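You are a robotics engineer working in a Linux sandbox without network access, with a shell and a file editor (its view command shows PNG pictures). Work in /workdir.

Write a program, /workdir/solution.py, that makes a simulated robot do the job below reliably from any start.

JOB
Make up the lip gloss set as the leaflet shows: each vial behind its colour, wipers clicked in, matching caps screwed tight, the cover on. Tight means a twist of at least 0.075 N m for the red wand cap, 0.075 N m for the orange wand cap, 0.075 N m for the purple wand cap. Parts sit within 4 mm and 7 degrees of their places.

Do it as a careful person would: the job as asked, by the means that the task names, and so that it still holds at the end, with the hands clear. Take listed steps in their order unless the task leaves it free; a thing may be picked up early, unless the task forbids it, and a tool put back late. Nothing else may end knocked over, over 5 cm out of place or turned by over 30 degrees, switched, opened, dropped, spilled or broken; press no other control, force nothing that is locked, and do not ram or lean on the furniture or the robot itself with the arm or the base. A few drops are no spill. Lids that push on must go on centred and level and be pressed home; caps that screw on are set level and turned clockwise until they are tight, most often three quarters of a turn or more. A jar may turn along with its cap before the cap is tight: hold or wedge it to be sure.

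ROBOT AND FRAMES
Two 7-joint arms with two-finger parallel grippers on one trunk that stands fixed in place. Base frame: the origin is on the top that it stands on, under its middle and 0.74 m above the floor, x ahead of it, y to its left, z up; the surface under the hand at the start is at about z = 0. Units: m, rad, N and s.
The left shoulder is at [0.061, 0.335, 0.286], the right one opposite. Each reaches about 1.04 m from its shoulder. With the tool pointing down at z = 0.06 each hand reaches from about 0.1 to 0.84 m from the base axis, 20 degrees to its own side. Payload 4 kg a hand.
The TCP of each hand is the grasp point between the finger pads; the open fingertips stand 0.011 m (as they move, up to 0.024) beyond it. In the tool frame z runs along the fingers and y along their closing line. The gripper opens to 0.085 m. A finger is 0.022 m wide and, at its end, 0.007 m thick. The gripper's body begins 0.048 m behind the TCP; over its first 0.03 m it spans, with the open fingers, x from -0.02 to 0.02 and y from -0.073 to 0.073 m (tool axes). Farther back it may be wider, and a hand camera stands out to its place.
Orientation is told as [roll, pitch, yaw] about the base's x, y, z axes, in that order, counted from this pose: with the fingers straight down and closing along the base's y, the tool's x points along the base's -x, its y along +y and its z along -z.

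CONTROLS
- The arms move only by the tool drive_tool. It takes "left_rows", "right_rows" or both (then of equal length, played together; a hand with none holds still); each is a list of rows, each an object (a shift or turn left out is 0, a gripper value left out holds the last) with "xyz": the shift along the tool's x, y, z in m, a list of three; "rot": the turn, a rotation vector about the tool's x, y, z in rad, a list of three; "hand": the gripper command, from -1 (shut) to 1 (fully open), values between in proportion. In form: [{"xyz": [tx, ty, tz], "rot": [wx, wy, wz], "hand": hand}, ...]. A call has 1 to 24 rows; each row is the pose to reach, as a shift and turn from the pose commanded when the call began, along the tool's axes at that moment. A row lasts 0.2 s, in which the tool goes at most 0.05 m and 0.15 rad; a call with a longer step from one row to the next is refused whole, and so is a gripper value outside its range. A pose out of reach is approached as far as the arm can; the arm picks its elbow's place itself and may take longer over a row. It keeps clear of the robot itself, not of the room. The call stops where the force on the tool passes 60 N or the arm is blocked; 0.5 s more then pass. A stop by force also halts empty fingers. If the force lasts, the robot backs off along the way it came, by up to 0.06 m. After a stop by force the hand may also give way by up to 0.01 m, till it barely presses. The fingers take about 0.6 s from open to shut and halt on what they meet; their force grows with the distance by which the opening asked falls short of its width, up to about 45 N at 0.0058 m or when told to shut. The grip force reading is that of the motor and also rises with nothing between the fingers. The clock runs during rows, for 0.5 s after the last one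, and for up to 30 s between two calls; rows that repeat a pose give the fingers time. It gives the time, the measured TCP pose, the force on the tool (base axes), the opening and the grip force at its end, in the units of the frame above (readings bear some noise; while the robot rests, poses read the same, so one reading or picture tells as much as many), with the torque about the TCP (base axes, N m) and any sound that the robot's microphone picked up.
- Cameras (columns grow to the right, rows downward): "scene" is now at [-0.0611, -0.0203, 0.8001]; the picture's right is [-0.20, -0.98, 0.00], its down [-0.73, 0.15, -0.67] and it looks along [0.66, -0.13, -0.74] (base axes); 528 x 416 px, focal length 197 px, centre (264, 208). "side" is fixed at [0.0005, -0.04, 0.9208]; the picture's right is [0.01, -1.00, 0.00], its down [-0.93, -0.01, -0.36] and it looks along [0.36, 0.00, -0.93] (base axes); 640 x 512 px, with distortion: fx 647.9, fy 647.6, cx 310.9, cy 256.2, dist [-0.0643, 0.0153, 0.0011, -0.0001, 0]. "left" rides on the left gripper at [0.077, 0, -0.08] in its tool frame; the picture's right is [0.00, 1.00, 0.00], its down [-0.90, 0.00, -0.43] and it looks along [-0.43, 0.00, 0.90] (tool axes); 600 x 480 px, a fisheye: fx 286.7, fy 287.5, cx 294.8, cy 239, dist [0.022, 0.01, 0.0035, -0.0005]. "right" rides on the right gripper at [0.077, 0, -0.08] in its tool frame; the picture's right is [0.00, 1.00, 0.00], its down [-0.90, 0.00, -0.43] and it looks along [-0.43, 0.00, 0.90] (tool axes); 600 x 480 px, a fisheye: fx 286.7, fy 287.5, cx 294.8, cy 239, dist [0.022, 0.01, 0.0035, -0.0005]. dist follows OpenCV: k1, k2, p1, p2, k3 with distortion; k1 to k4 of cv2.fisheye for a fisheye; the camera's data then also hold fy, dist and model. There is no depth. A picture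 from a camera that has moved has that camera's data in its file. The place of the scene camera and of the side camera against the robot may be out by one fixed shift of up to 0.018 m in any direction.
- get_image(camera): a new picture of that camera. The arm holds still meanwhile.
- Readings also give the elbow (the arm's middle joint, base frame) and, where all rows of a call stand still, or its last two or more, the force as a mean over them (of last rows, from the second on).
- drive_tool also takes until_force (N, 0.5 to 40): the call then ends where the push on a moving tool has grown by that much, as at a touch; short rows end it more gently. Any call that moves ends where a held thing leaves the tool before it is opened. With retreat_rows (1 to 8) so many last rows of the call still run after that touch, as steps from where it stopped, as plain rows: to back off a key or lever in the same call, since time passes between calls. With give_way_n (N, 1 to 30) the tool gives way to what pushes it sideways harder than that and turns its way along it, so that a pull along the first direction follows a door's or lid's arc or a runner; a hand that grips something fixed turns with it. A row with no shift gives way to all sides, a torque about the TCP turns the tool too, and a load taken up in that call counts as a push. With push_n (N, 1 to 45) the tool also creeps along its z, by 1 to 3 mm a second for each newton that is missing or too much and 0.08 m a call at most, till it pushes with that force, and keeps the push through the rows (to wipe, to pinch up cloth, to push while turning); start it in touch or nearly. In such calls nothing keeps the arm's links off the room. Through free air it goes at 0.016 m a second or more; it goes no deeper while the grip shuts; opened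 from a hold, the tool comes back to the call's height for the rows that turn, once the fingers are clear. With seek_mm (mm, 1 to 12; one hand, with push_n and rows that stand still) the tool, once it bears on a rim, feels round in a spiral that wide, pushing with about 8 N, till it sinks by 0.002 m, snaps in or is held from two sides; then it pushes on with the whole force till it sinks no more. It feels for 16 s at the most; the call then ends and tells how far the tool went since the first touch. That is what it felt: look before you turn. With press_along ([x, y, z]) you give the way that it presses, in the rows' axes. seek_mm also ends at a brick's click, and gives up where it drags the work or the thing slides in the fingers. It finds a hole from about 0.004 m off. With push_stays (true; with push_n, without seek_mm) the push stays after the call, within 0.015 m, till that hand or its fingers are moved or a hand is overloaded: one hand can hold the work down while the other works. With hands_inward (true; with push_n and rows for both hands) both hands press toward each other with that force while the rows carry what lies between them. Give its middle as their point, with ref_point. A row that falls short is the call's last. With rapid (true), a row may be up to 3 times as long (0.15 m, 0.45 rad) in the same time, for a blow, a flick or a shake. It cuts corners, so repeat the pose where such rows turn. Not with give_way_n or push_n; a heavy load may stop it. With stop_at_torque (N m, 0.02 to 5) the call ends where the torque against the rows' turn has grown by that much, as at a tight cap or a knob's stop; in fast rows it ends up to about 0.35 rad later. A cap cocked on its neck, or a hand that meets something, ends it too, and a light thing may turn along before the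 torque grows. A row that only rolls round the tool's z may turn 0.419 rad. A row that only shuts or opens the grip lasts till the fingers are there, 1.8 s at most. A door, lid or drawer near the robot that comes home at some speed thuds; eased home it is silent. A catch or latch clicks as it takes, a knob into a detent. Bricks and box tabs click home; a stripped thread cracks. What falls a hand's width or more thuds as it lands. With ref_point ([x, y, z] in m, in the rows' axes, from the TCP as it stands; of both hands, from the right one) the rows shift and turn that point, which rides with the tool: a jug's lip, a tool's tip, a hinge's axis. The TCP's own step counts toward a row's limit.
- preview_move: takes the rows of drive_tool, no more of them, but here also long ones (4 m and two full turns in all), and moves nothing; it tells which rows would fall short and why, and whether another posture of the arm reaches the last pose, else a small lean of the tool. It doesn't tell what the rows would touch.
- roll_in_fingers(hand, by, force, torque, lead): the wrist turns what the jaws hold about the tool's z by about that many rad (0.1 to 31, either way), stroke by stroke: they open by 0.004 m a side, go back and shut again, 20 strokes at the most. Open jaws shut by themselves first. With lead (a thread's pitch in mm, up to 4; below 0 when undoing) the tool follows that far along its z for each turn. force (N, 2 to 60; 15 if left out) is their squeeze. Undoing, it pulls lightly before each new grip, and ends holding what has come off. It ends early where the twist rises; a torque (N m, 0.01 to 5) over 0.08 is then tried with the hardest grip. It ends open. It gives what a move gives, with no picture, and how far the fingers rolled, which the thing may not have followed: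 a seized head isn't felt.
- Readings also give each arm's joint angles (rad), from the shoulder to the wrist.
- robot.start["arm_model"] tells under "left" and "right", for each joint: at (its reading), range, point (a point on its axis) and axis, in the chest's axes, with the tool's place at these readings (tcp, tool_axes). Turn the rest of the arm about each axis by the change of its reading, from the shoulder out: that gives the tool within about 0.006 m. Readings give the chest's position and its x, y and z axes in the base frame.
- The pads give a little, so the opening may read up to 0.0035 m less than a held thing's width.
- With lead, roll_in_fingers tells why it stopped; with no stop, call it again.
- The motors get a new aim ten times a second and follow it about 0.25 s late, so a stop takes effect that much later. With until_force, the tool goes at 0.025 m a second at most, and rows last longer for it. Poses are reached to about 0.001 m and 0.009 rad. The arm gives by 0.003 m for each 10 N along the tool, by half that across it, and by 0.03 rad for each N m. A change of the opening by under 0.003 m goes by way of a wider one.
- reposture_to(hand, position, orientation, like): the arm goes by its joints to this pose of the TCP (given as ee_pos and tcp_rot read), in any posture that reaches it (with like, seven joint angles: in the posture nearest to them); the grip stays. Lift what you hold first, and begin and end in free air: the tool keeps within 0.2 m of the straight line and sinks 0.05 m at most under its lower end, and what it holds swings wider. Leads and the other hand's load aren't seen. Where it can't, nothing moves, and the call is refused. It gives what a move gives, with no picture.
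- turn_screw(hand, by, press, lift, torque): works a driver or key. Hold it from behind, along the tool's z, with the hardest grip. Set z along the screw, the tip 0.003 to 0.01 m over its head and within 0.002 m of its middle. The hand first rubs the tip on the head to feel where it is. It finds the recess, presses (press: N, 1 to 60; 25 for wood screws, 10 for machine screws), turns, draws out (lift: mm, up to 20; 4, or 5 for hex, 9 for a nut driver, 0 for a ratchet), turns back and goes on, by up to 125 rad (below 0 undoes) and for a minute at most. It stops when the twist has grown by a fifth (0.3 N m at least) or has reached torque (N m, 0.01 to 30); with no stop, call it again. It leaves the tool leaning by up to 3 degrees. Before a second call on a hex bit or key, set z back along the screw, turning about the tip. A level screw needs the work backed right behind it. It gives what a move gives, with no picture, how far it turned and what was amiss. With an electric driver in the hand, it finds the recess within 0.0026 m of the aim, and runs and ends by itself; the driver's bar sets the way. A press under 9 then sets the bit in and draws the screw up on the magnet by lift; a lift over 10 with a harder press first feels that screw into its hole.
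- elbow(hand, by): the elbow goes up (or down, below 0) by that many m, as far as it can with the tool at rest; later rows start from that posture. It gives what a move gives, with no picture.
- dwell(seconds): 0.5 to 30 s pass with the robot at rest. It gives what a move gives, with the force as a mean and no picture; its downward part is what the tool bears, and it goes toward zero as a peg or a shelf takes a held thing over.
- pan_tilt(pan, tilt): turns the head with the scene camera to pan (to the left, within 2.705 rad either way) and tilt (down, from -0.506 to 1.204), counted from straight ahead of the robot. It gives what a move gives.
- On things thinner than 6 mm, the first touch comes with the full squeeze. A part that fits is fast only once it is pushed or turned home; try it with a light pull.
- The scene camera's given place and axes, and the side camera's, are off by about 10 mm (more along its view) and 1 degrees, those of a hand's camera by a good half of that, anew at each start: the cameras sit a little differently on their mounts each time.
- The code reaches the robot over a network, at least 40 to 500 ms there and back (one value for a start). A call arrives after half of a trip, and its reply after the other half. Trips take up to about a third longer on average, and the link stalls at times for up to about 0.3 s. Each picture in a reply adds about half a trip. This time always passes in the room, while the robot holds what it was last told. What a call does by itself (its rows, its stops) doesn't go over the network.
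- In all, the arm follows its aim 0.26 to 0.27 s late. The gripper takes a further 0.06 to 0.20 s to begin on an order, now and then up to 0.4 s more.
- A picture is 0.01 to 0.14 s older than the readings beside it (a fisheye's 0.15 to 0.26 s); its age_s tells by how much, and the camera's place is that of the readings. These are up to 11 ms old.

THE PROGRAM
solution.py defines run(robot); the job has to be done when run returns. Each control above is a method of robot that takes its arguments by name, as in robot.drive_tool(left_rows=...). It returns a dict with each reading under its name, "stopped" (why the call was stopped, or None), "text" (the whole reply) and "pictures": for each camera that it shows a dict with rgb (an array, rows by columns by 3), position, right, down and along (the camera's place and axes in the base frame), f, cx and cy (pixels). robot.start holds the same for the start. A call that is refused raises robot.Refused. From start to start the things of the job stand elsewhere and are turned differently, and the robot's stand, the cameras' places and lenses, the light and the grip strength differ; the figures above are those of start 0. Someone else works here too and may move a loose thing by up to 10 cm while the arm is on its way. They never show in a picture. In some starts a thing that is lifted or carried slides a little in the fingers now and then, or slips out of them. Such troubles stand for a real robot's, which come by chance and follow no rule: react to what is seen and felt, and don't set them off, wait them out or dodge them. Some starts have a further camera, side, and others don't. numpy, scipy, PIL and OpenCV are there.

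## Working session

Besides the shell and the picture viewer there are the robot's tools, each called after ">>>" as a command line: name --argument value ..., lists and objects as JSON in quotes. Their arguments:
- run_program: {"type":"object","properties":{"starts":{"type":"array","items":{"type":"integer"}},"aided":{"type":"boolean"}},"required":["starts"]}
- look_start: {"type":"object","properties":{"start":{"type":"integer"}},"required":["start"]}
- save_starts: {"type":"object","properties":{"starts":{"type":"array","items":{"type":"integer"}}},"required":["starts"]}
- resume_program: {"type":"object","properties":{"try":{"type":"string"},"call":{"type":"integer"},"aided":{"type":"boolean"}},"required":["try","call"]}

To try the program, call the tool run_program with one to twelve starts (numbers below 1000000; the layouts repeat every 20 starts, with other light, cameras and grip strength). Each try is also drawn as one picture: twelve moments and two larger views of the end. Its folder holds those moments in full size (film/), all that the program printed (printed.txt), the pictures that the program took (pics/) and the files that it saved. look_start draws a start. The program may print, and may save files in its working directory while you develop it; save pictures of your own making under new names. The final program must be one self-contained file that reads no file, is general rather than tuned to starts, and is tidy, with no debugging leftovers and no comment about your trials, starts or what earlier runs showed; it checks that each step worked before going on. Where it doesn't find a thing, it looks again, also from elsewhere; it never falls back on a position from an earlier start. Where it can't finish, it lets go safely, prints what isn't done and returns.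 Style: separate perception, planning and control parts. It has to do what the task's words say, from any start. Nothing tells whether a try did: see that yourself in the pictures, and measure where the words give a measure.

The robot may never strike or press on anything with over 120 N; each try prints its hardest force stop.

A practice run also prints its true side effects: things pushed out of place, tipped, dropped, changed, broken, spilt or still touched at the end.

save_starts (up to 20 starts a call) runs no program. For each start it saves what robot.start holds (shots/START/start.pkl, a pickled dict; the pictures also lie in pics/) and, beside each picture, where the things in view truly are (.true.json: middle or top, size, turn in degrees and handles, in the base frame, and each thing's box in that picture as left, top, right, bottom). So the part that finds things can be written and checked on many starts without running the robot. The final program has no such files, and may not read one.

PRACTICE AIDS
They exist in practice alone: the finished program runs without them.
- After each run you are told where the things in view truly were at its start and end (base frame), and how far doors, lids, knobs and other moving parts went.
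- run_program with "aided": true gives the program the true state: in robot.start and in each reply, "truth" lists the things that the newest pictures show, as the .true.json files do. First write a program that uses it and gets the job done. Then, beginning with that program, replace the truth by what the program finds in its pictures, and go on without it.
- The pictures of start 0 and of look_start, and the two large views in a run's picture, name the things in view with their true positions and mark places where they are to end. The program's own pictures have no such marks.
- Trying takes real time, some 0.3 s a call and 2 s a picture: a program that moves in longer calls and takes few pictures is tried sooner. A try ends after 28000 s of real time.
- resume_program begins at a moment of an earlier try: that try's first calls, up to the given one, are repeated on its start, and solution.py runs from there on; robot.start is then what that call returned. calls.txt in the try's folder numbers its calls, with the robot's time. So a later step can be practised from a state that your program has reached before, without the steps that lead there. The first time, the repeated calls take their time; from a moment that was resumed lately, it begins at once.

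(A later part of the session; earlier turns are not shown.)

View /workdir/view/a.png

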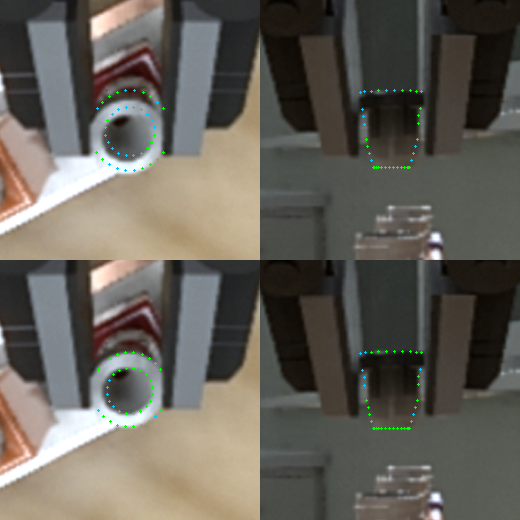

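```bash
cd /workdir/dev; ls; wc -l p[0-9]_*.py; cat mk.sh; cat p0_head.py; df -h /workdir | tail -1
```

```text
a5.py
bak16
col.py
dbg.py
dv.py
e1.py
e2.py
e3.py
e4.py
e5.py
e6.py
e7.py
ed.py
eh.py
eh5.py
g2.py
g3.py
g4.py
geo.py
lib0.py
m.py
mk.sh
mt.pkl
mv.py
o1.txt
old
p0_head.py
p1_see.py
p2_find.py
p3_scene.py
p4_plan.py
p5_ctrl.py
p6_job.py
sm.sh
swivel.py
t1.py
t10.py
t11.py
t12.py
t13.py
t14.py
t15.py
t16.py
t17.py
t2.py
t3.py
t4.py
t5.py
t6.py
t7.py
t8.py
t9.py
tr.sh
trf.sh
xdrop.py
  239 p0_head.py
  315 p1_see.py
  326 p2_find.py
  128 p3_scene.py
  483 p4_plan.py
  209 p5_ctrl.py
  411 p6_job.py
 2111 total
#!/bin/bash
# mk.sh            -> final solution.py ; mk.sh dbg [exp.py] -> with tracing
cd /workdir/dev
if [ "$1" = dbg ]; then cat p[0-9]_*.py $2 dbg.py > ../solution.py; else cat p[0-9]_*.py > ../solution.py; fi
python3 -m py_compile ../solution.py && rm -rf ../__pycache__
"""Make up the lip gloss set: vials into the stand, wipers clicked in, caps screwed tight, cover on.

Perception fits the parts' outlines to pictures of the hand cameras, whose mounts are calibrated
on the stand.  Planning chooses the hand, the grasp and the path.  Control drives the arms.
The job ties them together and checks each step by sight and by touch.

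Poses are 4 x 4 matrices in the base frame; units are m, rad and N.
"""
import copy
import itertools
from contextlib import contextmanager, suppress
from dataclasses import dataclass, replace
from functools import cached_property, partial

import cv2
import numpy as np
from scipy.ndimage import gaussian_filter1d
from scipy.spatial.transform import Rotation

# ======================================================================================
# Dimensions
# ======================================================================================

COLOURS = ("red", "orange", "purple")
SIDES = ("left", "right")

BOARD_TOP = 0.009
BOARD_RIM = 0.007
VIAL_FELT_HALF = (0.093, 0.073)
WAND_FELT_HALF = (0.093, 0.083)
PEGS = ((-0.055, 0.038), (0.0, 0.038), (0.055, 0.038))
PEG_RADIUS = 0.002
PEG_TOP = 0.017
RACK_TOP = 0.064
RACK_CORNERS = ((-0.078, -0.060, 0.0), (0.078, -0.030, RACK_TOP))

LEAFLET_HALF = 0.21
LEAFLET_HEIGHT = 0.305
LEAFLET_LEAN = np.radians(30)
LEAFLET_DEPTH = 0.193

STAND_HALF = (0.062, 0.018)
STAND_TOP = 0.030
PLINTH_HALF = (0.069, 0.025)
PLINTH_TOP = 0.012
SOCKET_HALF = 0.0115
SOCKET_FLOOR = 0.013
SOCKETS = (-0.042, 0.0, 0.042)
LABEL_LEVEL = 0.020

VIAL_HALF = 0.0109
VIAL_SHOULDER = 0.060
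VIAL_HEIGHT = 0.070
NECK_RADIUS = 0.0074
NECK_BORE = 0.0058

WIPER_RADIUS = 0.0072
WIPER_BORE = 0.0045
WIPER_BODY = 0.0056
WIPER_FOOT = 0.0037
WIPER_TAPER = 0.0071
WIPER_FLANGE = 0.0122
WIPER_HEIGHT = 0.015
WIPER_SEAT = 0.058

CAP_RADIUS = 0.0109
CAP_HEIGHT = 0.0306
CAP_BAND = 0.004
CAP_RESTING = 0.0656
CAP_SEAT = 0.0604
THREAD_PITCH = 0.003
WAND_RADIUS = 0.0019
WAND_LENGTH = 0.050

COVER_HALF = (0.065, 0.021)
COVER_HEIGHT = 0.098
BADGE_RADIUS = 0.009

FULL_OPENING = 0.085
CAMERA_PLACE = (0.077, 0.0, -0.080)
CAMERA_PITCH = np.radians(25.5)

# ======================================================================================
# Geometry
# ======================================================================================

UP = np.array([0.0, 0.0, 1.0])
TOOL_DOWN = np.diag([-1.0, 1.0, -1.0, 1.0])


def frame(position=(0, 0, 0), rotation=np.eye(3)):
    pose = np.eye(4)
    pose[:3, :3], pose[:3, 3] = rotation, position
    return pose


def shift(x=0.0, y=0.0, z=0.0):
    return frame((x, y, z))


def turn(x=0.0, y=0.0, z=0.0):
    """The turn by a rotation vector."""
    return frame(rotation=Rotation.from_rotvec([x, y, z]).as_matrix())


def inverse(pose):
    return frame(-pose[:3, :3].T @ pose[:3, 3], pose[:3, :3].T)


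def apply(pose, points):
    return np.asarray(points, float) @ pose[:3, :3].T + pose[:3, 3]


def rotation_vector(pose):
    return Rotation.from_matrix(pose[:3, :3]).as_rotvec()


def nudged(pose, step):
    """The pose after a shift and a turn (six numbers) along its own axes."""
    return pose @ shift(*step[:3]) @ turn(*step[3:])


def raised(pose, height):
    return shift(z=height) @ pose


def heading(pose):
    return np.arctan2(pose[1, 0], pose[0, 0])


def tilt(pose):
    return np.arccos(np.clip(pose[2, 2], -1, 1))


def on_table(pose):
    return shift(*pose[:2, 3]) @ turn(z=heading(pose))


def length(vectors):
    return np.linalg.norm(vectors, axis=-1)


def unit(vectors):
    return vectors / (length(vectors)[..., None] + 1e-12)


def ramp(values, low, high):
    return np.clip((values - low) / (high - low), 0, 1)


def tool_pose(position, yaw=0.0, lean=0.0, roll=0.0):
    """A tool pose counted from straight down; a positive lean brings the camera on top."""
    return frame(position, Rotation.from_euler("xyz", [roll, lean, yaw]).as_matrix()) @ TOOL_DOWN


def tool_angles(pose):
    """Yaw, lean and roll of a tool pose."""
    return Rotation.from_matrix((pose @ TOOL_DOWN)[:3, :3]).as_euler("xyz")[::-1]


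def fingertip_reach(opening):
    """How far the fingertips stand beyond the TCP; they swing forward as the gripper shuts."""
    return 0.024 - 0.057 + np.sqrt(0.057 ** 2 - (opening / 2 - 0.006) ** 2)


@dataclass
class Box:
    """A box between two corners that are given in its own frame."""
    pose: np.ndarray
    low: tuple
    high: tuple

    def moved(self, pose):
        return Box(pose @ self.pose, self.low, self.high)

    def grown(self, margin):
        return Box(self.pose, np.subtract(self.low, margin), np.add(self.high, margin))

    def corners(self):
        return apply(self.pose, list(itertools.product(*zip(self.low, self.high))))

    def distance(self, points):
        """Distance of each point from the box, below zero inside it."""
        local = apply(inverse(self.pose), points)
        beyond = np.maximum(np.subtract(self.low, local), local - self.high)
        return length(np.maximum(beyond, 0)) + np.minimum(beyond.max(-1), 0)

    def hides(self, eye, points):
        """For each point, whether the box lies between it and the eye."""
        to_local = inverse(self.pose)
        start = apply(to_local, eye)
        way = apply(to_local, points) - start + 1e-12
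        first, second = (self.low - start) / way, (self.high - start) / way
        enter, leave = np.minimum(first, second).max(-1), np.maximum(first, second).min(-1)
        return (enter < leave) & (enter < 1) & (leave > 0)


def block(half_x, half_y, bottom, top):
    return Box(np.eye(4), (-half_x, -half_y, bottom), (half_x, half_y, top))


def circle(radius, z, count=28):
    angles = np.linspace(0, 2 * np.pi, count, endpoint=False)
    return np.c_[radius * np.cos(angles), radius * np.sin(angles), np.full(count, z)]


def rectangle(half_x, half_y, z, x=0.0):
    return np.array([(x + i * half_x, j * half_y, z) for i, j in ((1, 1), (-1, 1), (-1, -1), (1, -1))])


def cylinder(radius, bottom, top):
    return np.r_[circle(radius, bottom), circle(radius, top)]


def bevelled(box, bevel):
    """The corners of a box whose edges are cut back."""
    insets = bevel * (1 - np.eye(3))
    return np.concatenate([Box(box.pose, box.low + inset, box.high - inset).corners() for inset in insets])


def lattice(*axes):
    return np.array(list(itertools.product(*axes)), float)


def spins(count):
    """Evenly spaced turns about the z axis."""
    return [turn(z=2 * np.pi * k / count) for k in range(count)]


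def finger_boxes(opening):
    """The fingers and the gripper's palm, in the tool frame."""
    gap, tip = opening / 2, fingertip_reach(opening)
    finger = [((-0.011, gap, tip - 0.038), (0.011, gap + 0.008, tip)),
              ((-0.011, gap + 0.008, tip - 0.038), (0.011, gap + 0.016, tip - 0.018)),
              ((-0.019, gap + 0.002, -0.048), (0.019, gap + 0.036, tip - 0.036))]
    boxes = [Box(spin, *corners) for spin in spins(2) for corners in finger]
    return boxes + [block(0.02, 0.073, -0.078, -0.048)]


/dev/vda        252G  3.5G   78G   5% /
```

```bash
cd /workdir/dev; cat p1_see.py
```

```text
# ======================================================================================
# Perception: cameras and pictures
# ======================================================================================

TABLE_COLOUR = np.array([139.0, 120.0, 92.5])
HUES = {"red": (-17, 20), "orange": (-53, -24), "purple": (32, 80)}
CUES = {"light": (0.1, 0.5, 0.4),     # brightness, with white well above wood and copper
        "grey": (-1.33, 0.0, 2.0),    # zero on wood in any light, above it on paper and felt
        "tint": (1.18, -2.0, 0.82)}   # zero on wood and on greys, above it on the gloss colours


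class HandCamera:
    """A fisheye on a gripper.  Its mount and its colour balance are learnt during the run."""

    def __init__(self, picture):
        self.focal = np.array([picture["f"], picture["fy"]])
        self.centre = np.array([picture["cx"], picture["cy"]])
        self.size = picture["rgb"].shape[:2]
        self.warp = np.r_[np.asarray(picture["dist"])[::-1], 1.0]
        self.mount = shift(*CAMERA_PLACE) @ turn(y=-CAMERA_PITCH) @ turn(z=np.pi / 2)
        self.gain = None

    def balance(self, rgb):
        """Set the gains from the table's wood, which fills most of a picture from above."""
        pixels = cv2.blur(rgb[:len(rgb) * 5 // 8], (5, 5)).reshape(-1, 3) + 1.0
        red, blue = np.log(pixels[:, [0, 2]] / pixels[:, [1]]).T
        lit = pixels[:, 1] > 30
        warmth = red - blue
        wood = lit & (abs(warmth - np.percentile(warmth[lit], 65)) < 0.15)
        level = np.median(pixels[wood, 1]) * np.exp([np.median(red[wood]), 0, np.median(blue[wood])])
        self.gain = (TABLE_COLOUR / level).astype(np.float32)

    def pixels(self, points):
        radius = length(points[..., :2]) + 1e-12
        angle = np.arctan2(radius, points[..., 2])
        scale = angle * np.polyval(self.warp, angle ** 2) / radius
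        return self.centre + self.focal * points[..., :2] * scale[..., None]

    def rays(self, pixels):
        flat = (np.asarray(pixels, float) - self.centre) / self.focal
        angle = radius = length(flat)
        for _ in range(6):
            angle = radius / np.polyval(self.warp, angle ** 2)
        return np.concatenate([unit(flat) * np.sin(angle)[..., None], np.cos(angle)[..., None]], -1)


def sample(image, pixels):
    """Bilinear samples of an image at an array of pixel places."""
    grid = np.asarray(pixels, np.float32)
    rows = grid.reshape(len(grid), -1, 2)
    values = cv2.remap(image, rows, None, cv2.INTER_LINEAR, borderMode=cv2.BORDER_REPLICATE)
    return values.reshape(grid.shape[:-1] + image.shape[2:])


class Viewpoint:
    """A hand camera at a tool pose, with the hand and its load in front of it."""

    def __init__(self, camera, tool, opening, load=()):
        self.camera, self.tool, self.opening = camera, tool, opening
        self.hand = [box.grown(0.0005).moved(tool) for box in finger_boxes(opening)]
        self.load = [box.moved(tool) for box in load]

    @property
    def pose(self):
        return self.tool @ self.camera.mount

    @property
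    def eye(self):
        return self.pose[:3, 3]

    def project(self, points):
        return self.camera.pixels(apply(inverse(self.pose), points))

    def rays(self, pixels):
        return self.camera.rays(pixels) @ self.pose[:3, :3].T

    def shows(self, points, screens=()):
        """For each point, whether it is in the picture and behind neither the hand nor a screen."""
        pixels = self.project(points)
        rows, columns = self.camera.size
        seen = ((pixels > 4) & (pixels < (columns - 5, 0.88 * rows))).all(-1)
        seen &= length((pixels - self.camera.centre) / self.camera.focal) < 1.1
        for box in (*self.hand, *self.load, *screens):
            seen &= ~box.hides(self.eye, points)
        return seen


class View(Viewpoint):
    """A picture with the viewpoint that it was taken from."""

    def __init__(self, camera, rgb, tool, opening, load=()):
        super().__init__(camera, tool, opening, load)
        if camera.gain is None:
            camera.balance(rgb)
        self.rgb = rgb.astype(np.float32) * camera.gain

    def unloaded(self):
        """The same view, in which the hand's load counts as hiding nothing."""
        view = copy.copy(self)
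        view.load = []
        return view

    @cached_property
    def paint(self):
        """For white and for each gloss colour, how much each pixel looks like it (0 to 255)."""
        smooth = cv2.GaussianBlur(self.rgb, (0, 0), 0.7)
        logs = np.log(smooth + 3)
        red, blue = logs[..., 0] - logs[..., 1], logs[..., 2] - logs[..., 1]
        hue = np.degrees(np.arctan2(blue, red))
        vivid = ramp(red + 0.48 * blue, 0.08, 0.17) * ramp(logs.max(-1), np.log(28), np.log(40))
        paint = {colour: vivid * ramp(hue, low - 4, low) * ramp(hue, high + 4, high)
                 for colour, (low, high) in HUES.items()}
        around = cv2.medianBlur(np.uint8(np.minimum(smooth[..., 2], 255)), 51)
        pale = (1 - vivid) * ramp(red - blue, 0.25, 0.15)
        paint["white"] = pale * ramp(smooth[..., 2] / (around + 10.0), 1.1, 1.3)
        return {name: np.uint8(255 * share) for name, share in paint.items()}

    @cached_property
    def haze(self):
        """The paints, blurred so that thin fringes fade and near misses still count."""
        return {name: cv2.GaussianBlur(share, (0, 0), 2.0) for name, share in self.paint.items()}


# ======================================================================================
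# Perception: outlines and their fit to pictures
# ======================================================================================

@dataclass
class Stroke:
    """Directed edges in a thing's frame.  The cue names the image that is stronger on their
    left as seen; "any" stands for a change of colour of either sign."""
    starts: np.ndarray
    ends: np.ndarray
    cue: str

    def spread(self, counts):
        """So many points on each edge, with their directions."""
        counts = np.clip(counts, 1, 40).astype(int)
        edge = np.repeat(np.arange(len(counts)), counts)
        share = np.concatenate([np.arange(1, count + 1) / (count + 1) for count in counts])
        ways = (self.ends - self.starts)[edge]
        return self.starts[edge] + share[:, None] * ways, ways

    def surrounds(self, eye, points):
        """For each point, whether the eye sees it inside this convex loop."""
        return ((points - eye) @ np.cross(self.ends - eye, self.starts - eye).T > 0).all(1)


def loop(corners, cue):
    return Stroke(corners, np.roll(corners, -1, 0), cue)


def silhouette(corners, eye, cue):
    """The outline of a convex body as seen from the eye."""
    along = unit(corners.mean(0) - eye)
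    across = unit(np.cross(along, np.eye(3)[np.argmin(abs(along))]))
    rays = corners - eye
    flat = np.c_[rays @ across, rays @ np.cross(across, along)] / (rays @ along)[:, None]
    return loop(corners[cv2.convexHull(np.float32(1000 * flat), returnPoints=False).ravel()], cue)


@dataclass
class Shape:
    """What a thing looks like: strokes on its top, and the joint silhouette of convex bodies,
    each given as its corners and its cue."""
    middle: tuple
    marks: tuple = ()
    bodies: tuple = ()

    def outline(self, eye, spacing=0.0105):
        """Points at an angular spacing, their directions and the cue, for each stroke in sight."""
        rims = [silhouette(corners, eye, cue) for corners, cue in self.bodies]
        marks = self.marks if unit(eye - self.middle)[2] > 0.4 else ()
        for k, stroke in enumerate((*rims, *marks)):
            angles = length(unit(stroke.ends - eye) - unit(stroke.starts - eye))
            points, ways = stroke.spread(angles / spacing - 1)
            free = np.ones(len(points), bool)
            for rim in rims:
                if k < len(rims) and rim is not stroke:
                    free &= ~rim.surrounds(eye, points)
            yield points[free], ways[free], stroke.cue


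@dataclass
class Edges:
    """Points of an outline (in the thing's frame) and the picture's edges matched to them."""
    view: View
    points: np.ndarray
    pixels: np.ndarray
    normals: np.ndarray
    found: np.ndarray

    def misses(self, pose):
        """How many pixels each point lies outside its edge."""
        return ((self.view.project(apply(pose, self.points)) - self.pixels) * self.normals).sum(1)

    def slopes(self, pose, pivot):
        """How the misses change as the points shift and turn along the axes of a pivot pose."""
        points = apply(pose, self.points)
        moved = self.view.project(points[:, None] + 1e-5 * pivot[:3, :3].T)
        along = ((moved - self.view.project(points)[:, None]) * self.normals[:, None]).sum(-1) / 1e-5
        return np.c_[along, np.cross(apply(inverse(pivot), points), along)]


def nearest_edges(view, pixels, normals, cue, reach):
    """Along each normal, the offset of the likeliest edge within reach, and whether there is one."""
    per_pixel, margin = 4, 10
    offsets = np.arange(-int(reach * per_pixel) - margin, int(reach * per_pixel) + margin + 1) / per_pixel
    lines = pixels[:, None] + offsets[:, None] * normals[:, None]
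    aside = np.c_[normals[:, 1], -normals[:, 0]][:, None]
    profiles = sum(sample(view.rgb, lines + k * aside) for k in (-1, 0, 1)) / 3
    fall = -gaussian_filter1d(profiles, 0.65 * per_pixel, axis=1, order=1) * per_pixel
    fall = length(fall) if cue == "any" else fall @ CUES.get(cue, CUES["tint"])
    peaks = (fall >= np.roll(fall, 1, 1)) & (fall > np.roll(fall, -1, 1)) & (abs(offsets) <= reach)
    peaks &= fall > {"light": 4.0, "any": 2.5}.get(cue, 2.0)
    if cue in COLOURS:
        paint = sample(view.paint[cue], lines) / 255
        peaks &= np.roll(paint, 6, 1) - np.roll(paint, -margin, 1) > 0.3
    merit = peaks * np.sqrt(abs(fall)) * np.exp(-0.5 * (offsets / reach) ** 2)
    rows, best = np.arange(len(pixels)), merit.argmax(1)
    before, at, after = (fall[rows, best + k] for k in (-1, 0, 1))
    between = np.clip(0.5 * (before - after) / np.minimum(before - 2 * at + after, -1e-6), -1, 1)
    return offsets[best] + between / per_pixel, merit[rows, best] > 0


def match_edges(view, shape, pose, reach, screens=()):
    columns = [[np.zeros((0, 3))], [np.zeros((0, 2))], [np.zeros((0, 2))], [np.zeros(0, bool)]]
    for points, ways, cue in shape.outline(apply(inverse(pose), view.eye)):
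        seen = view.shows(apply(pose, points), screens)
        if seen.any():
            points, ways = points[seen], ways[seen]
            pixels = view.project(apply(pose, points))
            tangents = unit(view.project(apply(pose, points + 1e-3 * ways)) - pixels)
            normals = np.c_[-tangents[:, 1], tangents[:, 0]]
            offsets, found = nearest_edges(view, pixels, normals, cue, reach)
            for column, values in zip(columns, (points, pixels + offsets[:, None] * normals, normals, found)):
                column.append(values)
    return Edges(view, *map(np.concatenate, columns))


@dataclass
class Fit:
    """A fitted pose with the edges that each view offered."""
    pose: np.ndarray
    edges: list

    @cached_property
    def hits(self):
        """For each view, which of its outline points lie on an edge."""
        limits = [max(1.2, 0.0005 * e.view.camera.focal[0] / length(e.view.eye - self.pose[:3, 3]))
                  for e in self.edges]
        return [e.found & (abs(e.misses(self.pose)) < limit) for e, limit in zip(self.edges, limits)]

    @property
    def support(self):
        """The share of the visible outline that lies on edges."""
        hits = np.concatenate(self.hits)
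        return hits.sum() / max(len(hits), 16)

    @property
    def witnesses(self):
        """How many views bear the pose out."""
        return sum(hits.sum() >= max(8, 0.4 * len(hits)) for hits in self.hits)


def freedom(across=0.02, height=1e-5, tip=1e-5, spin=0.3):
    """How far a fit may shift and turn a thing, as standard deviations along level axes."""
    return np.array([across, across, height, tip, tip, spin])


def robust_step(slopes, misses, scale, gone, allowed):
    """One Gauss-Newton step that discounts stray edges and holds to a prior."""
    weights = 1 / (1 + (misses / scale) ** 2)
    prior = 1 / allowed ** 2
    normal = slopes.T @ (weights[:, None] * slopes) + np.diag(prior)
    return -np.linalg.solve(normal, slopes.T @ (weights * misses) + prior * gone)


def fit_shape(shape, guess, views, allowed, screens=(), reach=8.0, axes=np.eye(3)):
    """Move a shape from a guess until its outline lies on the views' edges.
    It may shift and turn about its middle, along the given axes, as far as allowed."""
    pivot = frame(apply(guess, shape.middle), axes)
    held, gone = inverse(pivot) @ guess, np.zeros(6)
    reaches = [r for r in (24, 16, 12, 8, 8, 5, 3, 2, 2) if r <= reach]
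    for span in reaches:
        edges = [match_edges(view, shape, pivot @ held, span, screens) for view in views]
        for _ in range(3):
            misses = np.concatenate([e.misses(pivot @ held)[e.found] for e in edges])
            slopes = np.concatenate([e.slopes(pivot @ held, pivot)[e.found] for e in edges])
            step = robust_step(slopes, misses, max(0.4, span / 4), gone, allowed)
            pivot, gone = nudged(pivot, step), gone + step
    return Fit(pivot @ held, edges)


def calibrate_mount(camera, shape, fits):
    """Refine a camera's mount from fits of the resting stand in single views from several poses.
    Returns the stand's pose, or None, with the mount unchanged, if the views disagree."""
    stand, first_mount = on_table(fits[-1].pose), camera.mount
    flips = [turn(z=np.pi * (np.cos(heading(fit.pose) - heading(stand)) < 0)) for fit in fits]
    edges = [match_edges(fit.edges[0].view, shape, fit.pose @ flip, 2) for fit, flip in zip(fits, flips)]
    allowed, gone = np.r_[freedom(0.1, spin=1.0), [0.02] * 6], np.zeros(12)
    for scale in (30, 10, 3, 1, 0.7, 0.5, 0.5, 0.5):
        misses = np.concatenate([e.misses(stand)[e.found] for e in edges])
        slopes = np.concatenate([np.c_[e.slopes(stand, stand), -e.slopes(stand, e.view.pose)][e.found]
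                                 for e in edges])
        step = robust_step(slopes, misses, scale, gone, allowed)
        stand, camera.mount, gone = nudged(stand, step[:6]), nudged(camera.mount, step[6:]), gone + step
        if scale <= 1:
            edges = [match_edges(e.view, shape, stand, 3) for e in edges]
    if min(hits.sum() / max(len(hits), 1) for hits in Fit(stand, edges).hits) < 0.5:
        camera.mount = first_mount
        return None
    return stand
```

```bash
cd /workdir/dev; cat p2_find.py p3_scene.py
```

```text
# ======================================================================================
# Perception: the things and how to find them
# ======================================================================================

@dataclass
class Model:
    """One sort of thing, which mostly stands at one of its levels.  Things with patches (each a paint and
    points that show it) are found by their blobs, at any of their tilts; the others by the marks on their top."""
    kind: str
    standing: Shape
    boxes: list
    symmetry: int
    allowed: np.ndarray
    bare: Shape = None
    patches: tuple = ()
    tilts: tuple = ()
    levels: tuple = (0.0,)
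    headings: tuple = tuple(np.radians(np.arange(0, 180, 4)))
    least_support: float = 0.5

    @property
    def sure_support(self):
        return 0.5 + self.least_support / 2

    @property
    def landmarks(self):
        """Points around its top and at its middle that a good view of the thing shows."""
        box = self.boxes[0]
        return np.r_[rectangle(*box.high), [self.standing.middle]]

    def shape(self, pose):
        """Upright, a thing's lower parts are hidden or in shadow; otherwise it shows in full."""
        return self.bare if self.bare and tilt(pose) > 0.3 else self.standing

    def can_rest(self, pose, supports):
        """Whether a pose is above the table and, for a fallen thing, on it or on one of some boxes."""
        if any(box.moved(pose).corners()[:, 2].min() < -0.015 for box in self.boxes):
            return False
        axis = lattice([0], [0], [z for box in self.boxes for z in (box.low[2], box.high[2])])
        beneath = apply(pose, axis) - (self.boxes[0].high[1] + 0.007) * UP
        return (tilt(pose) < 0.3 or beneath[:, 2].min() < BOARD_TOP
                or any(box.distance(beneath).min() < 0.002 for box in supports))


def vial_model(colour):
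    boxes = [block(VIAL_HALF, VIAL_HALF, 0, VIAL_SHOULDER), block(NECK_RADIUS, NECK_RADIUS, 0, VIAL_HEIGHT)]
    middle = (0, 0, VIAL_SHOULDER / 2)
    bodies = ((bevelled(boxes[0], 0.0011), colour), (cylinder(NECK_RADIUS, VIAL_SHOULDER, VIAL_HEIGHT), "any"))
    bore = loop(circle(NECK_BORE, VIAL_HEIGHT, 20)[::-1], "light")
    patches = ((colour, lattice((-0.008, 0.008), (-0.008, 0.008), (0.004, 0.02, 0.04, 0.054))),
               ("white", circle(0.007, VIAL_HEIGHT - 0.002, 8)))
    return Model("vial", Shape(middle, (bore,), bodies), boxes, 4, freedom(height=0.01, tip=0.02),
                 Shape(middle, (), bodies), patches, (90, 60, 30), (BOARD_TOP,))


def wiper_model():
    bore = loop(circle(WIPER_BORE, WIPER_HEIGHT, 20)[::-1], "light")
    middle = (0, 0, WIPER_FLANGE)
    ring = Shape(middle, (loop(circle(WIPER_RADIUS, WIPER_HEIGHT), "light"), bore))
    body = np.r_[circle(WIPER_FOOT, 0), cylinder(WIPER_BODY, WIPER_TAPER, WIPER_FLANGE)]
    bare = Shape(middle, (bore,), ((cylinder(WIPER_RADIUS, WIPER_FLANGE, WIPER_HEIGHT), "any"), (body, "any")))
    return Model("wiper", ring, [block(WIPER_RADIUS, WIPER_RADIUS, 0, WIPER_HEIGHT)], 12,
                 freedom(height=0.01, tip=0.03, spin=1e-5), bare, (("white", circle(WIPER_BODY, 0.014, 8)),),
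                 (79, 40, 180), (BOARD_TOP, SOCKET_FLOOR + WIPER_SEAT), least_support=0.6)


def cap_model(colour):
    middle = (0, 0, CAP_HEIGHT / 2)
    bodies = ((cylinder(CAP_RADIUS, CAP_BAND, CAP_HEIGHT), colour), (cylinder(CAP_RADIUS, 0, CAP_BAND), "any"),
              (cylinder(WAND_RADIUS, -WAND_LENGTH, 0)[::2], "any"))
    boxes = [block(CAP_RADIUS, CAP_RADIUS, 0, CAP_HEIGHT), block(WAND_RADIUS, WAND_RADIUS, -WAND_LENGTH, 0)]
    patches = ((colour, cylinder(0.008, 0.007, 0.028)[::4]), ("white", lattice([0], [0], np.arange(-0.046, 0, 0.006))))
    return Model("cap", Shape(middle, (), bodies[:2]), boxes, 12, freedom(height=0.01, tip=0.01, spin=1e-5),
                 Shape(middle, (), bodies), patches, (90, 78, 55, 30, 105, 130), (RACK_TOP, SOCKET_FLOOR + CAP_RESTING))


def cover_model():
    top = rectangle(*COVER_HALF, COVER_HEIGHT)
    shape = Shape((0, 0, COVER_HEIGHT), (loop(top, "any"), loop(circle(BADGE_RADIUS, COVER_HEIGHT), "any")),
                  ((np.r_[rectangle(*COVER_HALF, 0), top], "any"),))
    return Model("cover", shape, [block(*COVER_HALF, 0, COVER_HEIGHT)], 2, freedom(height=0.01, tip=0.02), shape,
                 levels=(0.001, BOARD_TOP + 0.001), least_support=0.4)


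def stand_model():
    sockets = [loop(rectangle(SOCKET_HALF, SOCKET_HALF, STAND_TOP, x)[::-1], "light") for x in SOCKETS]
    plinth = loop(rectangle(*PLINTH_HALF, PLINTH_TOP), "any")
    shape = Shape((0, 0, STAND_TOP), (loop(rectangle(*STAND_HALF, STAND_TOP), "grey"), *sockets, plinth))
    boxes = [block(*STAND_HALF, 0, STAND_TOP), block(*PLINTH_HALF, 0, PLINTH_TOP)]
    return Model("stand", shape, boxes, 2, freedom(), shape, least_support=0.6)


def board_model(felt_half, *fittings):
    shape = Shape((0, 0, BOARD_TOP), (loop(rectangle(*felt_half, BOARD_TOP), "grey"),))
    boxes = [block(*np.add(felt_half, BOARD_RIM), 0, BOARD_TOP), *fittings]
    return Model("board", shape, boxes, 2, freedom(), least_support=0.35)


def leaflet_model():
    """The leaflet's frame lies in the middle of its foot, with x pointing away from its reader."""
    lean = turn(y=LEAFLET_LEAN)
    edge = apply(lean, [(0, y * LEAFLET_HALF, z * LEAFLET_HEIGHT / 3) for y, z in ((1, 1), (1, 0), (-1, 0), (-1, 1))])
    boxes = [Box(lean, (0, -LEAFLET_HALF, 0), (0.02, LEAFLET_HALF, LEAFLET_HEIGHT)),
             Box(np.eye(4), (0.07, -LEAFLET_HALF, 0), (LEAFLET_DEPTH, LEAFLET_HALF, 0.11))]
    return Model("leaflet", Shape((0, 0, 0), (Stroke(edge[:-1], edge[1:], "grey"),)), boxes, 1, freedom(),
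                 headings=tuple(np.radians(np.arange(-15, 16))), least_support=0.2)


def refine(model, guess, views, screens=(), reach=8.0):
    """Fit a thing at rest, from a guess at its pose.  One that is nearly upright is set upright,
    and back on its usual level if it seems to have sunk in."""
    allowed = model.allowed if tilt(guess) < 0.3 else freedom(height=0.01, tip=0.2)
    fit = fit_shape(model.shape(guess), guess, views, allowed, screens, reach)
    if model.shape(fit.pose) is not model.shape(guess):
        fit = fit_shape(model.shape(fit.pose), fit.pose, views, allowed, screens, 3)
    if tilt(fit.pose) < 1.5 * model.allowed[3] and model.allowed[2] > 0.001:
        middle = model.standing.middle
        upright = shift(*apply(fit.pose, middle) - middle) @ turn(z=heading(fit.pose))
        allowed = model.allowed * (1, 1, 1, 1e-4, 1e-4, 1)
        if 0 < model.levels[0] - upright[2, 3] < 0.005:
            upright[2, 3], allowed[2] = model.levels[0], 1e-5
        fit = fit_shape(model.standing, upright, views, allowed, screens, 3)
    return fit


def refine_held(model, guess, view):
    """Fit a thing between the fingers, where it may have slid or swivelled.
    Its glossy faces mirror the table there, so any tint counts as its colour."""
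    shape = replace(model.bare, bodies=[(body, "tint" if cue in COLOURS else cue) for body, cue in model.bare.bodies])
    axes = turn(z=np.arctan2(-view.tool[0, 1], view.tool[1, 1]))[:3, :3]
    slid = np.array([0.0001, 0.0001, 0.005, 0.002, 0.002, 0.002])
    swivelled = np.array([0.002, 0.0001, 0.005, 0.002, 0.1, 0.002])
    close, loose = (max((fit_shape(shape, raised(guess, -slide), [view], allowed, (), reach, axes)
                         for slide in (0, -0.004, 0.004, 0.008)), key=lambda fit: fit.support)
                    for allowed, reach in ((slid, 8), (swivelled, 16)))
    return loose if loose.support > max(0.6, close.support + 0.2) else close


def paint_share(views, paint, points, screens=()):
    """How much of those points (along the last axis) that the views show has the paint."""
    seen = np.array([view.shows(points, screens) for view in views])
    shares = np.array([sample(view.haze[paint], view.project(points)) for view in views]) / 255
    return (shares * seen).sum((0, -1)) / np.maximum(seen.sum((0, -1)), 1)


def believable(model, fit, screens):
    views = [edges.view for edges in fit.edges]
    painted = all(paint_share(views, paint, apply(fit.pose, points)) > 0.3 for paint, points in model.patches[:1])
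    borne_out = fit.support >= model.least_support and fit.witnesses >= min(2, len(views))
    return painted and borne_out and model.can_rest(fit.pose, screens)


def blob_rays(view, paint):
    """Rays to the middles of those blobs of a paint that have the size of a part."""
    _, _, stats, middles = cv2.connectedComponentsWithStats(np.uint8(view.haze[paint] > 100))
    widths, areas = stats[:, 2:4].max(1), stats[:, 4]
    return view.rays(middles[(areas > 25) & (widths < (50 if paint == "white" else 200))])


def blob_places(views, paint, screens):
    """Points over the table where the rays to blobs meet, those that most views agree on first."""
    points = np.zeros((0, 3))
    for (a, first), (b, second) in itertools.combinations([(view, blob_rays(view, paint)) for view in views], 2):
        first, second = np.broadcast_arrays(first[:, None], second)
        normal, apart = np.cross(first, second), b.eye - a.eye
        s, t = ((np.cross(apart, rays) * normal).sum(-1) / (length(normal) ** 2 + 1e-9) for rays in (second, first))
        on_first, on_second = a.eye + s[..., None] * first, b.eye + t[..., None] * second
        meet = (length(normal) > 0.12) & (length(on_first - on_second) < 0.009)
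        meet &= (np.minimum(s, t) > 0.06) & (np.maximum(s, t) < 0.45)
        points = np.r_[points, (on_first + on_second)[meet] / 2]
    points = points[(points[:, 2] > -0.012) & (points[:, 2] < 0.13)]
    for box in screens:
        points = points[box.distance(points) > 0]
    places = []
    while len(points):
        near = length(points[:, None] - points) < 0.009
        members = near[near.sum(1).argmax()]
        places.append(np.median(points[members], 0))
        points = points[~members]
    return places


def upright_guesses(model, place):
    """Poses of an upright thing with its middle at a place, or over the level nearest to that."""
    foot = place[2] - model.standing.middle[2]
    level = min(model.levels, key=lambda level: abs(level - foot))
    return [shift(*place[:2], z) @ spin for z in ((level, foot) if abs(level - foot) > 0.004 else (level,))
            for spin in spins(16)[:4 if model.symmetry == 4 else 1]]


def fallen_guesses(model, place, views, screens):
    """Poses of a fallen thing with its middle at a place; of a thing with two paints, those that suit them best."""
    poses = [shift(*place) @ spin @ turn(y=np.radians(degrees)) @ shift(*np.negative(model.standing.middle))
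             for degrees in model.tilts for spin in spins(1 if degrees == 180 else 8 if len(model.patches) == 1 else 48)]
    poses = [pose for pose in poses if model.can_rest(pose, screens)]
    if not poses or len(model.patches) == 1:
        return poses
    close = nearest_views(views, place, screens)
    main, other = (paint_share(close, paint, np.array([apply(pose, points) for pose in poses]), screens)
                   for paint, points in model.patches)
    return [poses[k] for k in np.argsort(-main - other / 2)[:4] if main[k] > 0.3]


MAP_CELL = 0.002
MAP_GRID = np.stack(np.meshgrid(np.arange(-0.05, 0.72, MAP_CELL), np.arange(-0.62, 0.74, MAP_CELL), [0.0],
                                indexing="ij"), -1)[:, :, 0]
DIRECTIONS = np.arange(16) * np.pi / 8


def edge_maps(views, cue, height):
    """For each direction, a map of how well the views agree on such an edge at a given height."""
    totals = np.zeros((len(DIRECTIONS), *MAP_GRID.shape[:2]), np.float32)
    counts = np.zeros(MAP_GRID.shape[:2], np.float32)
    for view in views:
        middle = (view.eye[:2] - MAP_GRID[0, 0, :2]) / MAP_CELL
        radius = 1.2 * (view.eye[2] - height) / MAP_CELL
        window = tuple(slice(max(0, int(m - radius)), int(m + radius)) for m in middle)
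        points = MAP_GRID[window] + (0, 0, height)
        seen = view.shows(points)
        smooth = cv2.GaussianBlur(view.rgb @ np.float32(CUES.get(cue, CUES["grey"])), (0, 0), 1.0)
        fall = -np.stack(np.gradient(sample(smooth, view.project(points))), -1)
        strength, angle = ramp(length(fall), 2, 7) * seen, np.arctan2(fall[..., 1], fall[..., 0])
        for total, direction in zip(totals, DIRECTIONS):
            agreement = np.cos(angle - np.float32(direction))
            edges = strength * ramp(abs(agreement) if cue == "any" else agreement, 0.85, 0.95)
            total[window] += seen * cv2.dilate(np.float32(edges), np.ones((3, 3)))
        counts[window] += seen
    return (totals + 0.02) / (counts + 0.1)


def mark_guesses(model, views, near=None):
    """Likely poses of an upright thing: where the marks on its top best match the views' edges."""
    top, marks = model.standing.middle[2], model.standing.marks
    points, ways = map(np.concatenate, zip(*(m.spread(length(m.ends - m.starts) / 0.007) for m in marks)))
    points, ways = points[points[:, 2] == top], ways[points[:, 2] == top]
    rows, columns = MAP_GRID.shape[:2]
    border = int(length(points[:, :2]).max() / MAP_CELL) + 2
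    best, poses = np.zeros((rows, columns), np.float32), np.zeros((rows, columns, 2))
    for level in model.levels:
        maps = np.pad(edge_maps(views, marks[0].cue, level + top), ((0,), (border,), (border,)))
        for angle in model.headings:
            cells = np.round(apply(turn(z=angle), points)[:, :2] / MAP_CELL).astype(int) + border
            normals = np.round((np.arctan2(-ways[:, 0], ways[:, 1]) + angle) / DIRECTIONS[1]).astype(int)
            score = np.zeros_like(best)
            for (row, column), normal in zip(cells, normals % len(DIRECTIONS)):
                score += maps[normal, row:row + rows, column:column + columns]
            score = cv2.blur(score, (3, 3))
            poses[score > best] = level, angle
            best = np.maximum(best, score)
    if near is not None:
        best *= length(MAP_GRID[..., :2] - near[:2]) < 0.13
    guesses = []
    for spacing in (0.008, 0.008, 0.2, 0.0):
        cell = np.unravel_index(best.argmax(), best.shape)
        guesses.append(shift(*MAP_GRID[cell][:2], poses[cell][0]) @ turn(z=poses[cell][1]))
        best *= length(MAP_GRID - MAP_GRID[cell]) > spacing
    return guesses


def nearest_views(views, point, screens=(), count=4):
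    """The views that show a point best."""
    def cost(view):
        return length(view.eye - point) + 1.0 * ~view.shows([point])[0] + 0.2 * ~view.shows([point], screens)[0]
    return sorted(views, key=cost)[:count]


def search(model, views, screens=(), expected=None, near=None):
    """The best fit of a thing, or None.  The expected pose gets the benefit of the doubt, then upright ones."""
    def batches():
        if expected is not None:
            yield [expected], 0.15
        if model.patches:
            places = blob_places(views, model.patches[0][0], screens)[:6]
            yield from ((upright_guesses(model, place), 0.05) for place in places)
            yield from ((fallen_guesses(model, place, views, screens), 0.0) for place in places)
        else:
            yield mark_guesses(model, views, near), 0.0

    best, merit = None, 0.0
    for guesses, bonus in batches():
        for guess in guesses:
            fit = refine(model, guess, nearest_views(views, apply(guess, model.standing.middle), screens), screens)
            if believable(model, fit, screens) and fit.support + bonus > merit:
                best, merit = fit, fit.support + bonus
        if best and best.support > model.sure_support:
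            break
    return best


def sight_stand(model, view, near=None):
    """Fit the stand in one view of a camera whose mount is still in doubt."""
    allowed = freedom(height=0.01, tip=0.02)
    return max((fit_shape(model.standing, guess, [view], allowed) for guess in mark_guesses(model, [view], near)),
               key=lambda fit: fit.support)


def sight_leaflet(model, views):
    """The leaflet's pose.  Unlike other long edges, its foot has paper behind it and wood beside that."""
    def paper(pose, across):
        points = apply(pose @ turn(y=LEAFLET_LEAN), lattice([0], LEAFLET_HALF * np.array(across), (0.02, 0.05, 0.08)))
        colours = np.concatenate([sample(view.rgb, view.project(points))[view.shows(points)] for view in views])
        return (np.sum(colours @ CUES["grey"] > 25) + 1) / (len(colours) + 2)

    guesses = mark_guesses(model, views)
    contrasts = np.array([paper(pose, np.linspace(-0.9, 0.9, 10)) - paper(pose, (-1.2, -1.1, 1.1, 1.2))
                          for pose in guesses])
    return guesses[np.argmax(contrasts > contrasts.max() - 0.1)]


def read_labels(stand, views, screens=()):
    """How clearly labels show on a stand's front face, and their colours from left to right.
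    They are compared with the white between them, which lies in the same light."""
    places = sorted((*SOCKETS, SOCKETS[0] / 2, SOCKETS[2] / 2))
    points = apply(stand, [lattice(x + np.linspace(-0.005, 0.005, 5), [-STAND_HALF[1]], [LABEL_LEVEL])
                           for x in places])
    facing = [view for view in views
              if unit(apply(inverse(stand), view.eye))[1] < -0.22 and view.shows(points, screens).all()]
    if not facing:
        return 0.0, None
    logs = np.log(np.median([sample(view.rgb, view.project(points)).mean(1) for view in facing], 0) + 3)
    labels = logs[::2] - logs[1::2].mean(0)
    red, blue = (labels[:, [0, 2]] - labels[:, [1]]).T
    by_hue = sorted(COLOURS, key=HUES.get)
    return np.median(red + 0.48 * blue), [by_hue[rank] for rank in np.arctan2(blue, red).argsort().argsort()]


# ======================================================================================
# Perception: what is known of the scene
# ======================================================================================

NEAREST_LEAFLET = shift(0.33, -0.04)


@dataclass(eq=False)
class Thing:
    """A thing with its pose, which is None while it is lost or held, and the views that showed it."""
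    name: str
    model: Model
    pose: np.ndarray = None
    views: tuple = ()
    last_place: tuple = (0.3, 0.0, 0.0)
    last_axis: tuple = (1.0, 0.0, 0.0)

    @property
    def middle(self):
        return apply(self.pose, self.model.standing.middle)

    @property
    def boxes(self):
        return [box.moved(self.pose) for box in self.model.boxes]

    def turn_round(self):
        """Swap the front and the back, which its outline does not tell apart."""
        self.pose = self.pose @ turn(z=np.pi)
        self.last_axis = self.pose[:3, 0]


def room_boxes(leaflet):
    """The robot's fixed parts, the shelf over the leaflet, the walls behind it and to its left,
    and a safety margin round all of it but its foot."""
    x, y = leaflet[:2, 3]
    shoulders = [block(0.055, 0.055, 0, 0.34).moved(shift(0.061, side * 0.335)) for side in (1, -1)]
    corners = [((-0.2, -0.045, 0), (0.05, 0.045, 0.9)), ((x - 0.02, -1, 0.64), (1, 1, 1)),
               ((x + 0.22, -1, 0), (1, 1, 1)), ((-1, y + 0.60, 0), (1, 1, 1))]
    margin = block(0, LEAFLET_HALF, 0.07, LEAFLET_HEIGHT).grown(0.013).moved(leaflet @ turn(y=LEAFLET_LEAN))
    return [*shoulders, *(Box(np.eye(4), low, high) for low, high in corners), margin]


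class Scene:
    """The things of the job, kept up to date from views."""

    def __init__(self):
        pegs = [block(PEG_RADIUS, PEG_RADIUS, 0, PEG_TOP).moved(shift(*peg)) for peg in PEGS]
        self.leaflet = Thing("leaflet", leaflet_model(), NEAREST_LEAFLET)
        self.stand = Thing("stand", stand_model())
        self.vials = {colour: Thing(f"{colour} vial", vial_model(colour)) for colour in COLOURS}
        self.wipers = {colour: Thing("wiper", wiper_model()) for colour in COLOURS}
        self.caps = {colour: Thing(f"{colour} cap", cap_model(colour)) for colour in COLOURS}
        self.cover = Thing("cover", cover_model())
        self.vial_board = Thing("vial board", board_model(VIAL_FELT_HALF, *pegs))
        self.wand_board = Thing("wand board", board_model(WAND_FELT_HALF, Box(np.eye(4), *RACK_CORNERS)))
        self.parts = [*self.vials.values(), *self.caps.values(), *self.wipers.values(), self.cover]
        self.seated = {}

    def known(self):
        things = (self.leaflet, self.stand, *self.parts, self.vial_board, self.wand_board)
        return [thing for thing in things if (self.stand if thing in self.seated else thing).pose is not None]

    def screens(self, thing):
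        """Boxes that may hide a thing; they are wide enough to blot out its twins and the leaflet's pictures."""
        margins = {thing.name: 0.005, self.leaflet.name: 0.012}
        return [box.grown(margins.get(other.name, 0.0005)) for other in self.known() if other not in (thing, self.cover)
                for box in other.boxes if box.high[2] > BOARD_TOP]

    def put(self, thing, pose, views=()):
        """Note a thing's pose; what is seated in the stand moves with it."""
        if thing.model.symmetry == 2 and thing.last_axis @ pose[:3, 0] < 0:
            pose = pose @ turn(z=np.pi)
        thing.pose, thing.views = on_table(pose) if thing is self.stand else pose, tuple(views)
        thing.last_place, thing.last_axis = thing.middle, pose[:3, 0]
        if thing is self.stand:
            for part, seat in self.seated.items():
                part.pose = thing.pose @ seat

    def seat(self, thing):
        self.seated[thing] = inverse(self.stand.pose) @ thing.pose

    def lose(self, thing):
        self.seated.pop(thing, None)
        thing.pose = None

    def locate(self, thing, views, near=None, sure=False, decoys=()):
        """Find a thing in views, outside the decoy boxes, and note its pose.  Returns whether it was found."""
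        fit = search(thing.model, views, [*self.screens(thing), *decoys], thing.pose, near)
        if fit is None or (sure and fit.support < thing.model.sure_support):
            return False
        self.put(thing, fit.pose, [edges.view for edges in fit.edges])
        return True

    def locate_all(self, views):
        self.put(self.leaflet, sight_leaflet(self.leaflet.model, views))
        for part in self.parts:
            self.locate(part, views)
        for board, parts in ((self.vial_board, self.vials), (self.wand_board, self.caps)):
            near = np.median([part.last_place for part in parts.values()], 0)
            if self.locate(board, views, near) and apply(inverse(board.pose), near)[1] > 0:
                board.turn_round()

    def missing(self, thing, views):
        """Whether views that show a thing's place fail to show the thing there."""
        shape, screens = thing.model.shape(thing.pose), self.screens(thing)
        fit = fit_shape(shape, thing.pose, views, freedom(0.0003, 0.0003, spin=0.003), screens, 2)
        return len(np.concatenate(fit.hits)) >= 16 and fit.support < thing.model.least_support

    def track(self, thing, views):
        """Find a thing again in close views, and follow the things around it that have been moved.
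        Returns whether it was found."""
        for other in self.known():
            distance = length((other.middle - thing.middle)[:2])
            if other is self.stand and other is not thing and distance < 0.06:
                self.locate(other, views)
            elif other is not thing and other not in self.seated and distance < 0.17 and self.missing(other, views):
                self.locate(other, views, other.middle, sure=True)
        self.seated.pop(thing, None)
        return self.locate(thing, views)

    def confirm(self, thing, view):
        """Whether a new view still shows a thing in its place; if so it joins the fit of its pose."""
        if self.missing(thing, [view]):
            return False
        self.put(thing, refine(thing.model, thing.pose, [*thing.views, view], self.screens(thing), 3).pose, thing.views)
        return True
```

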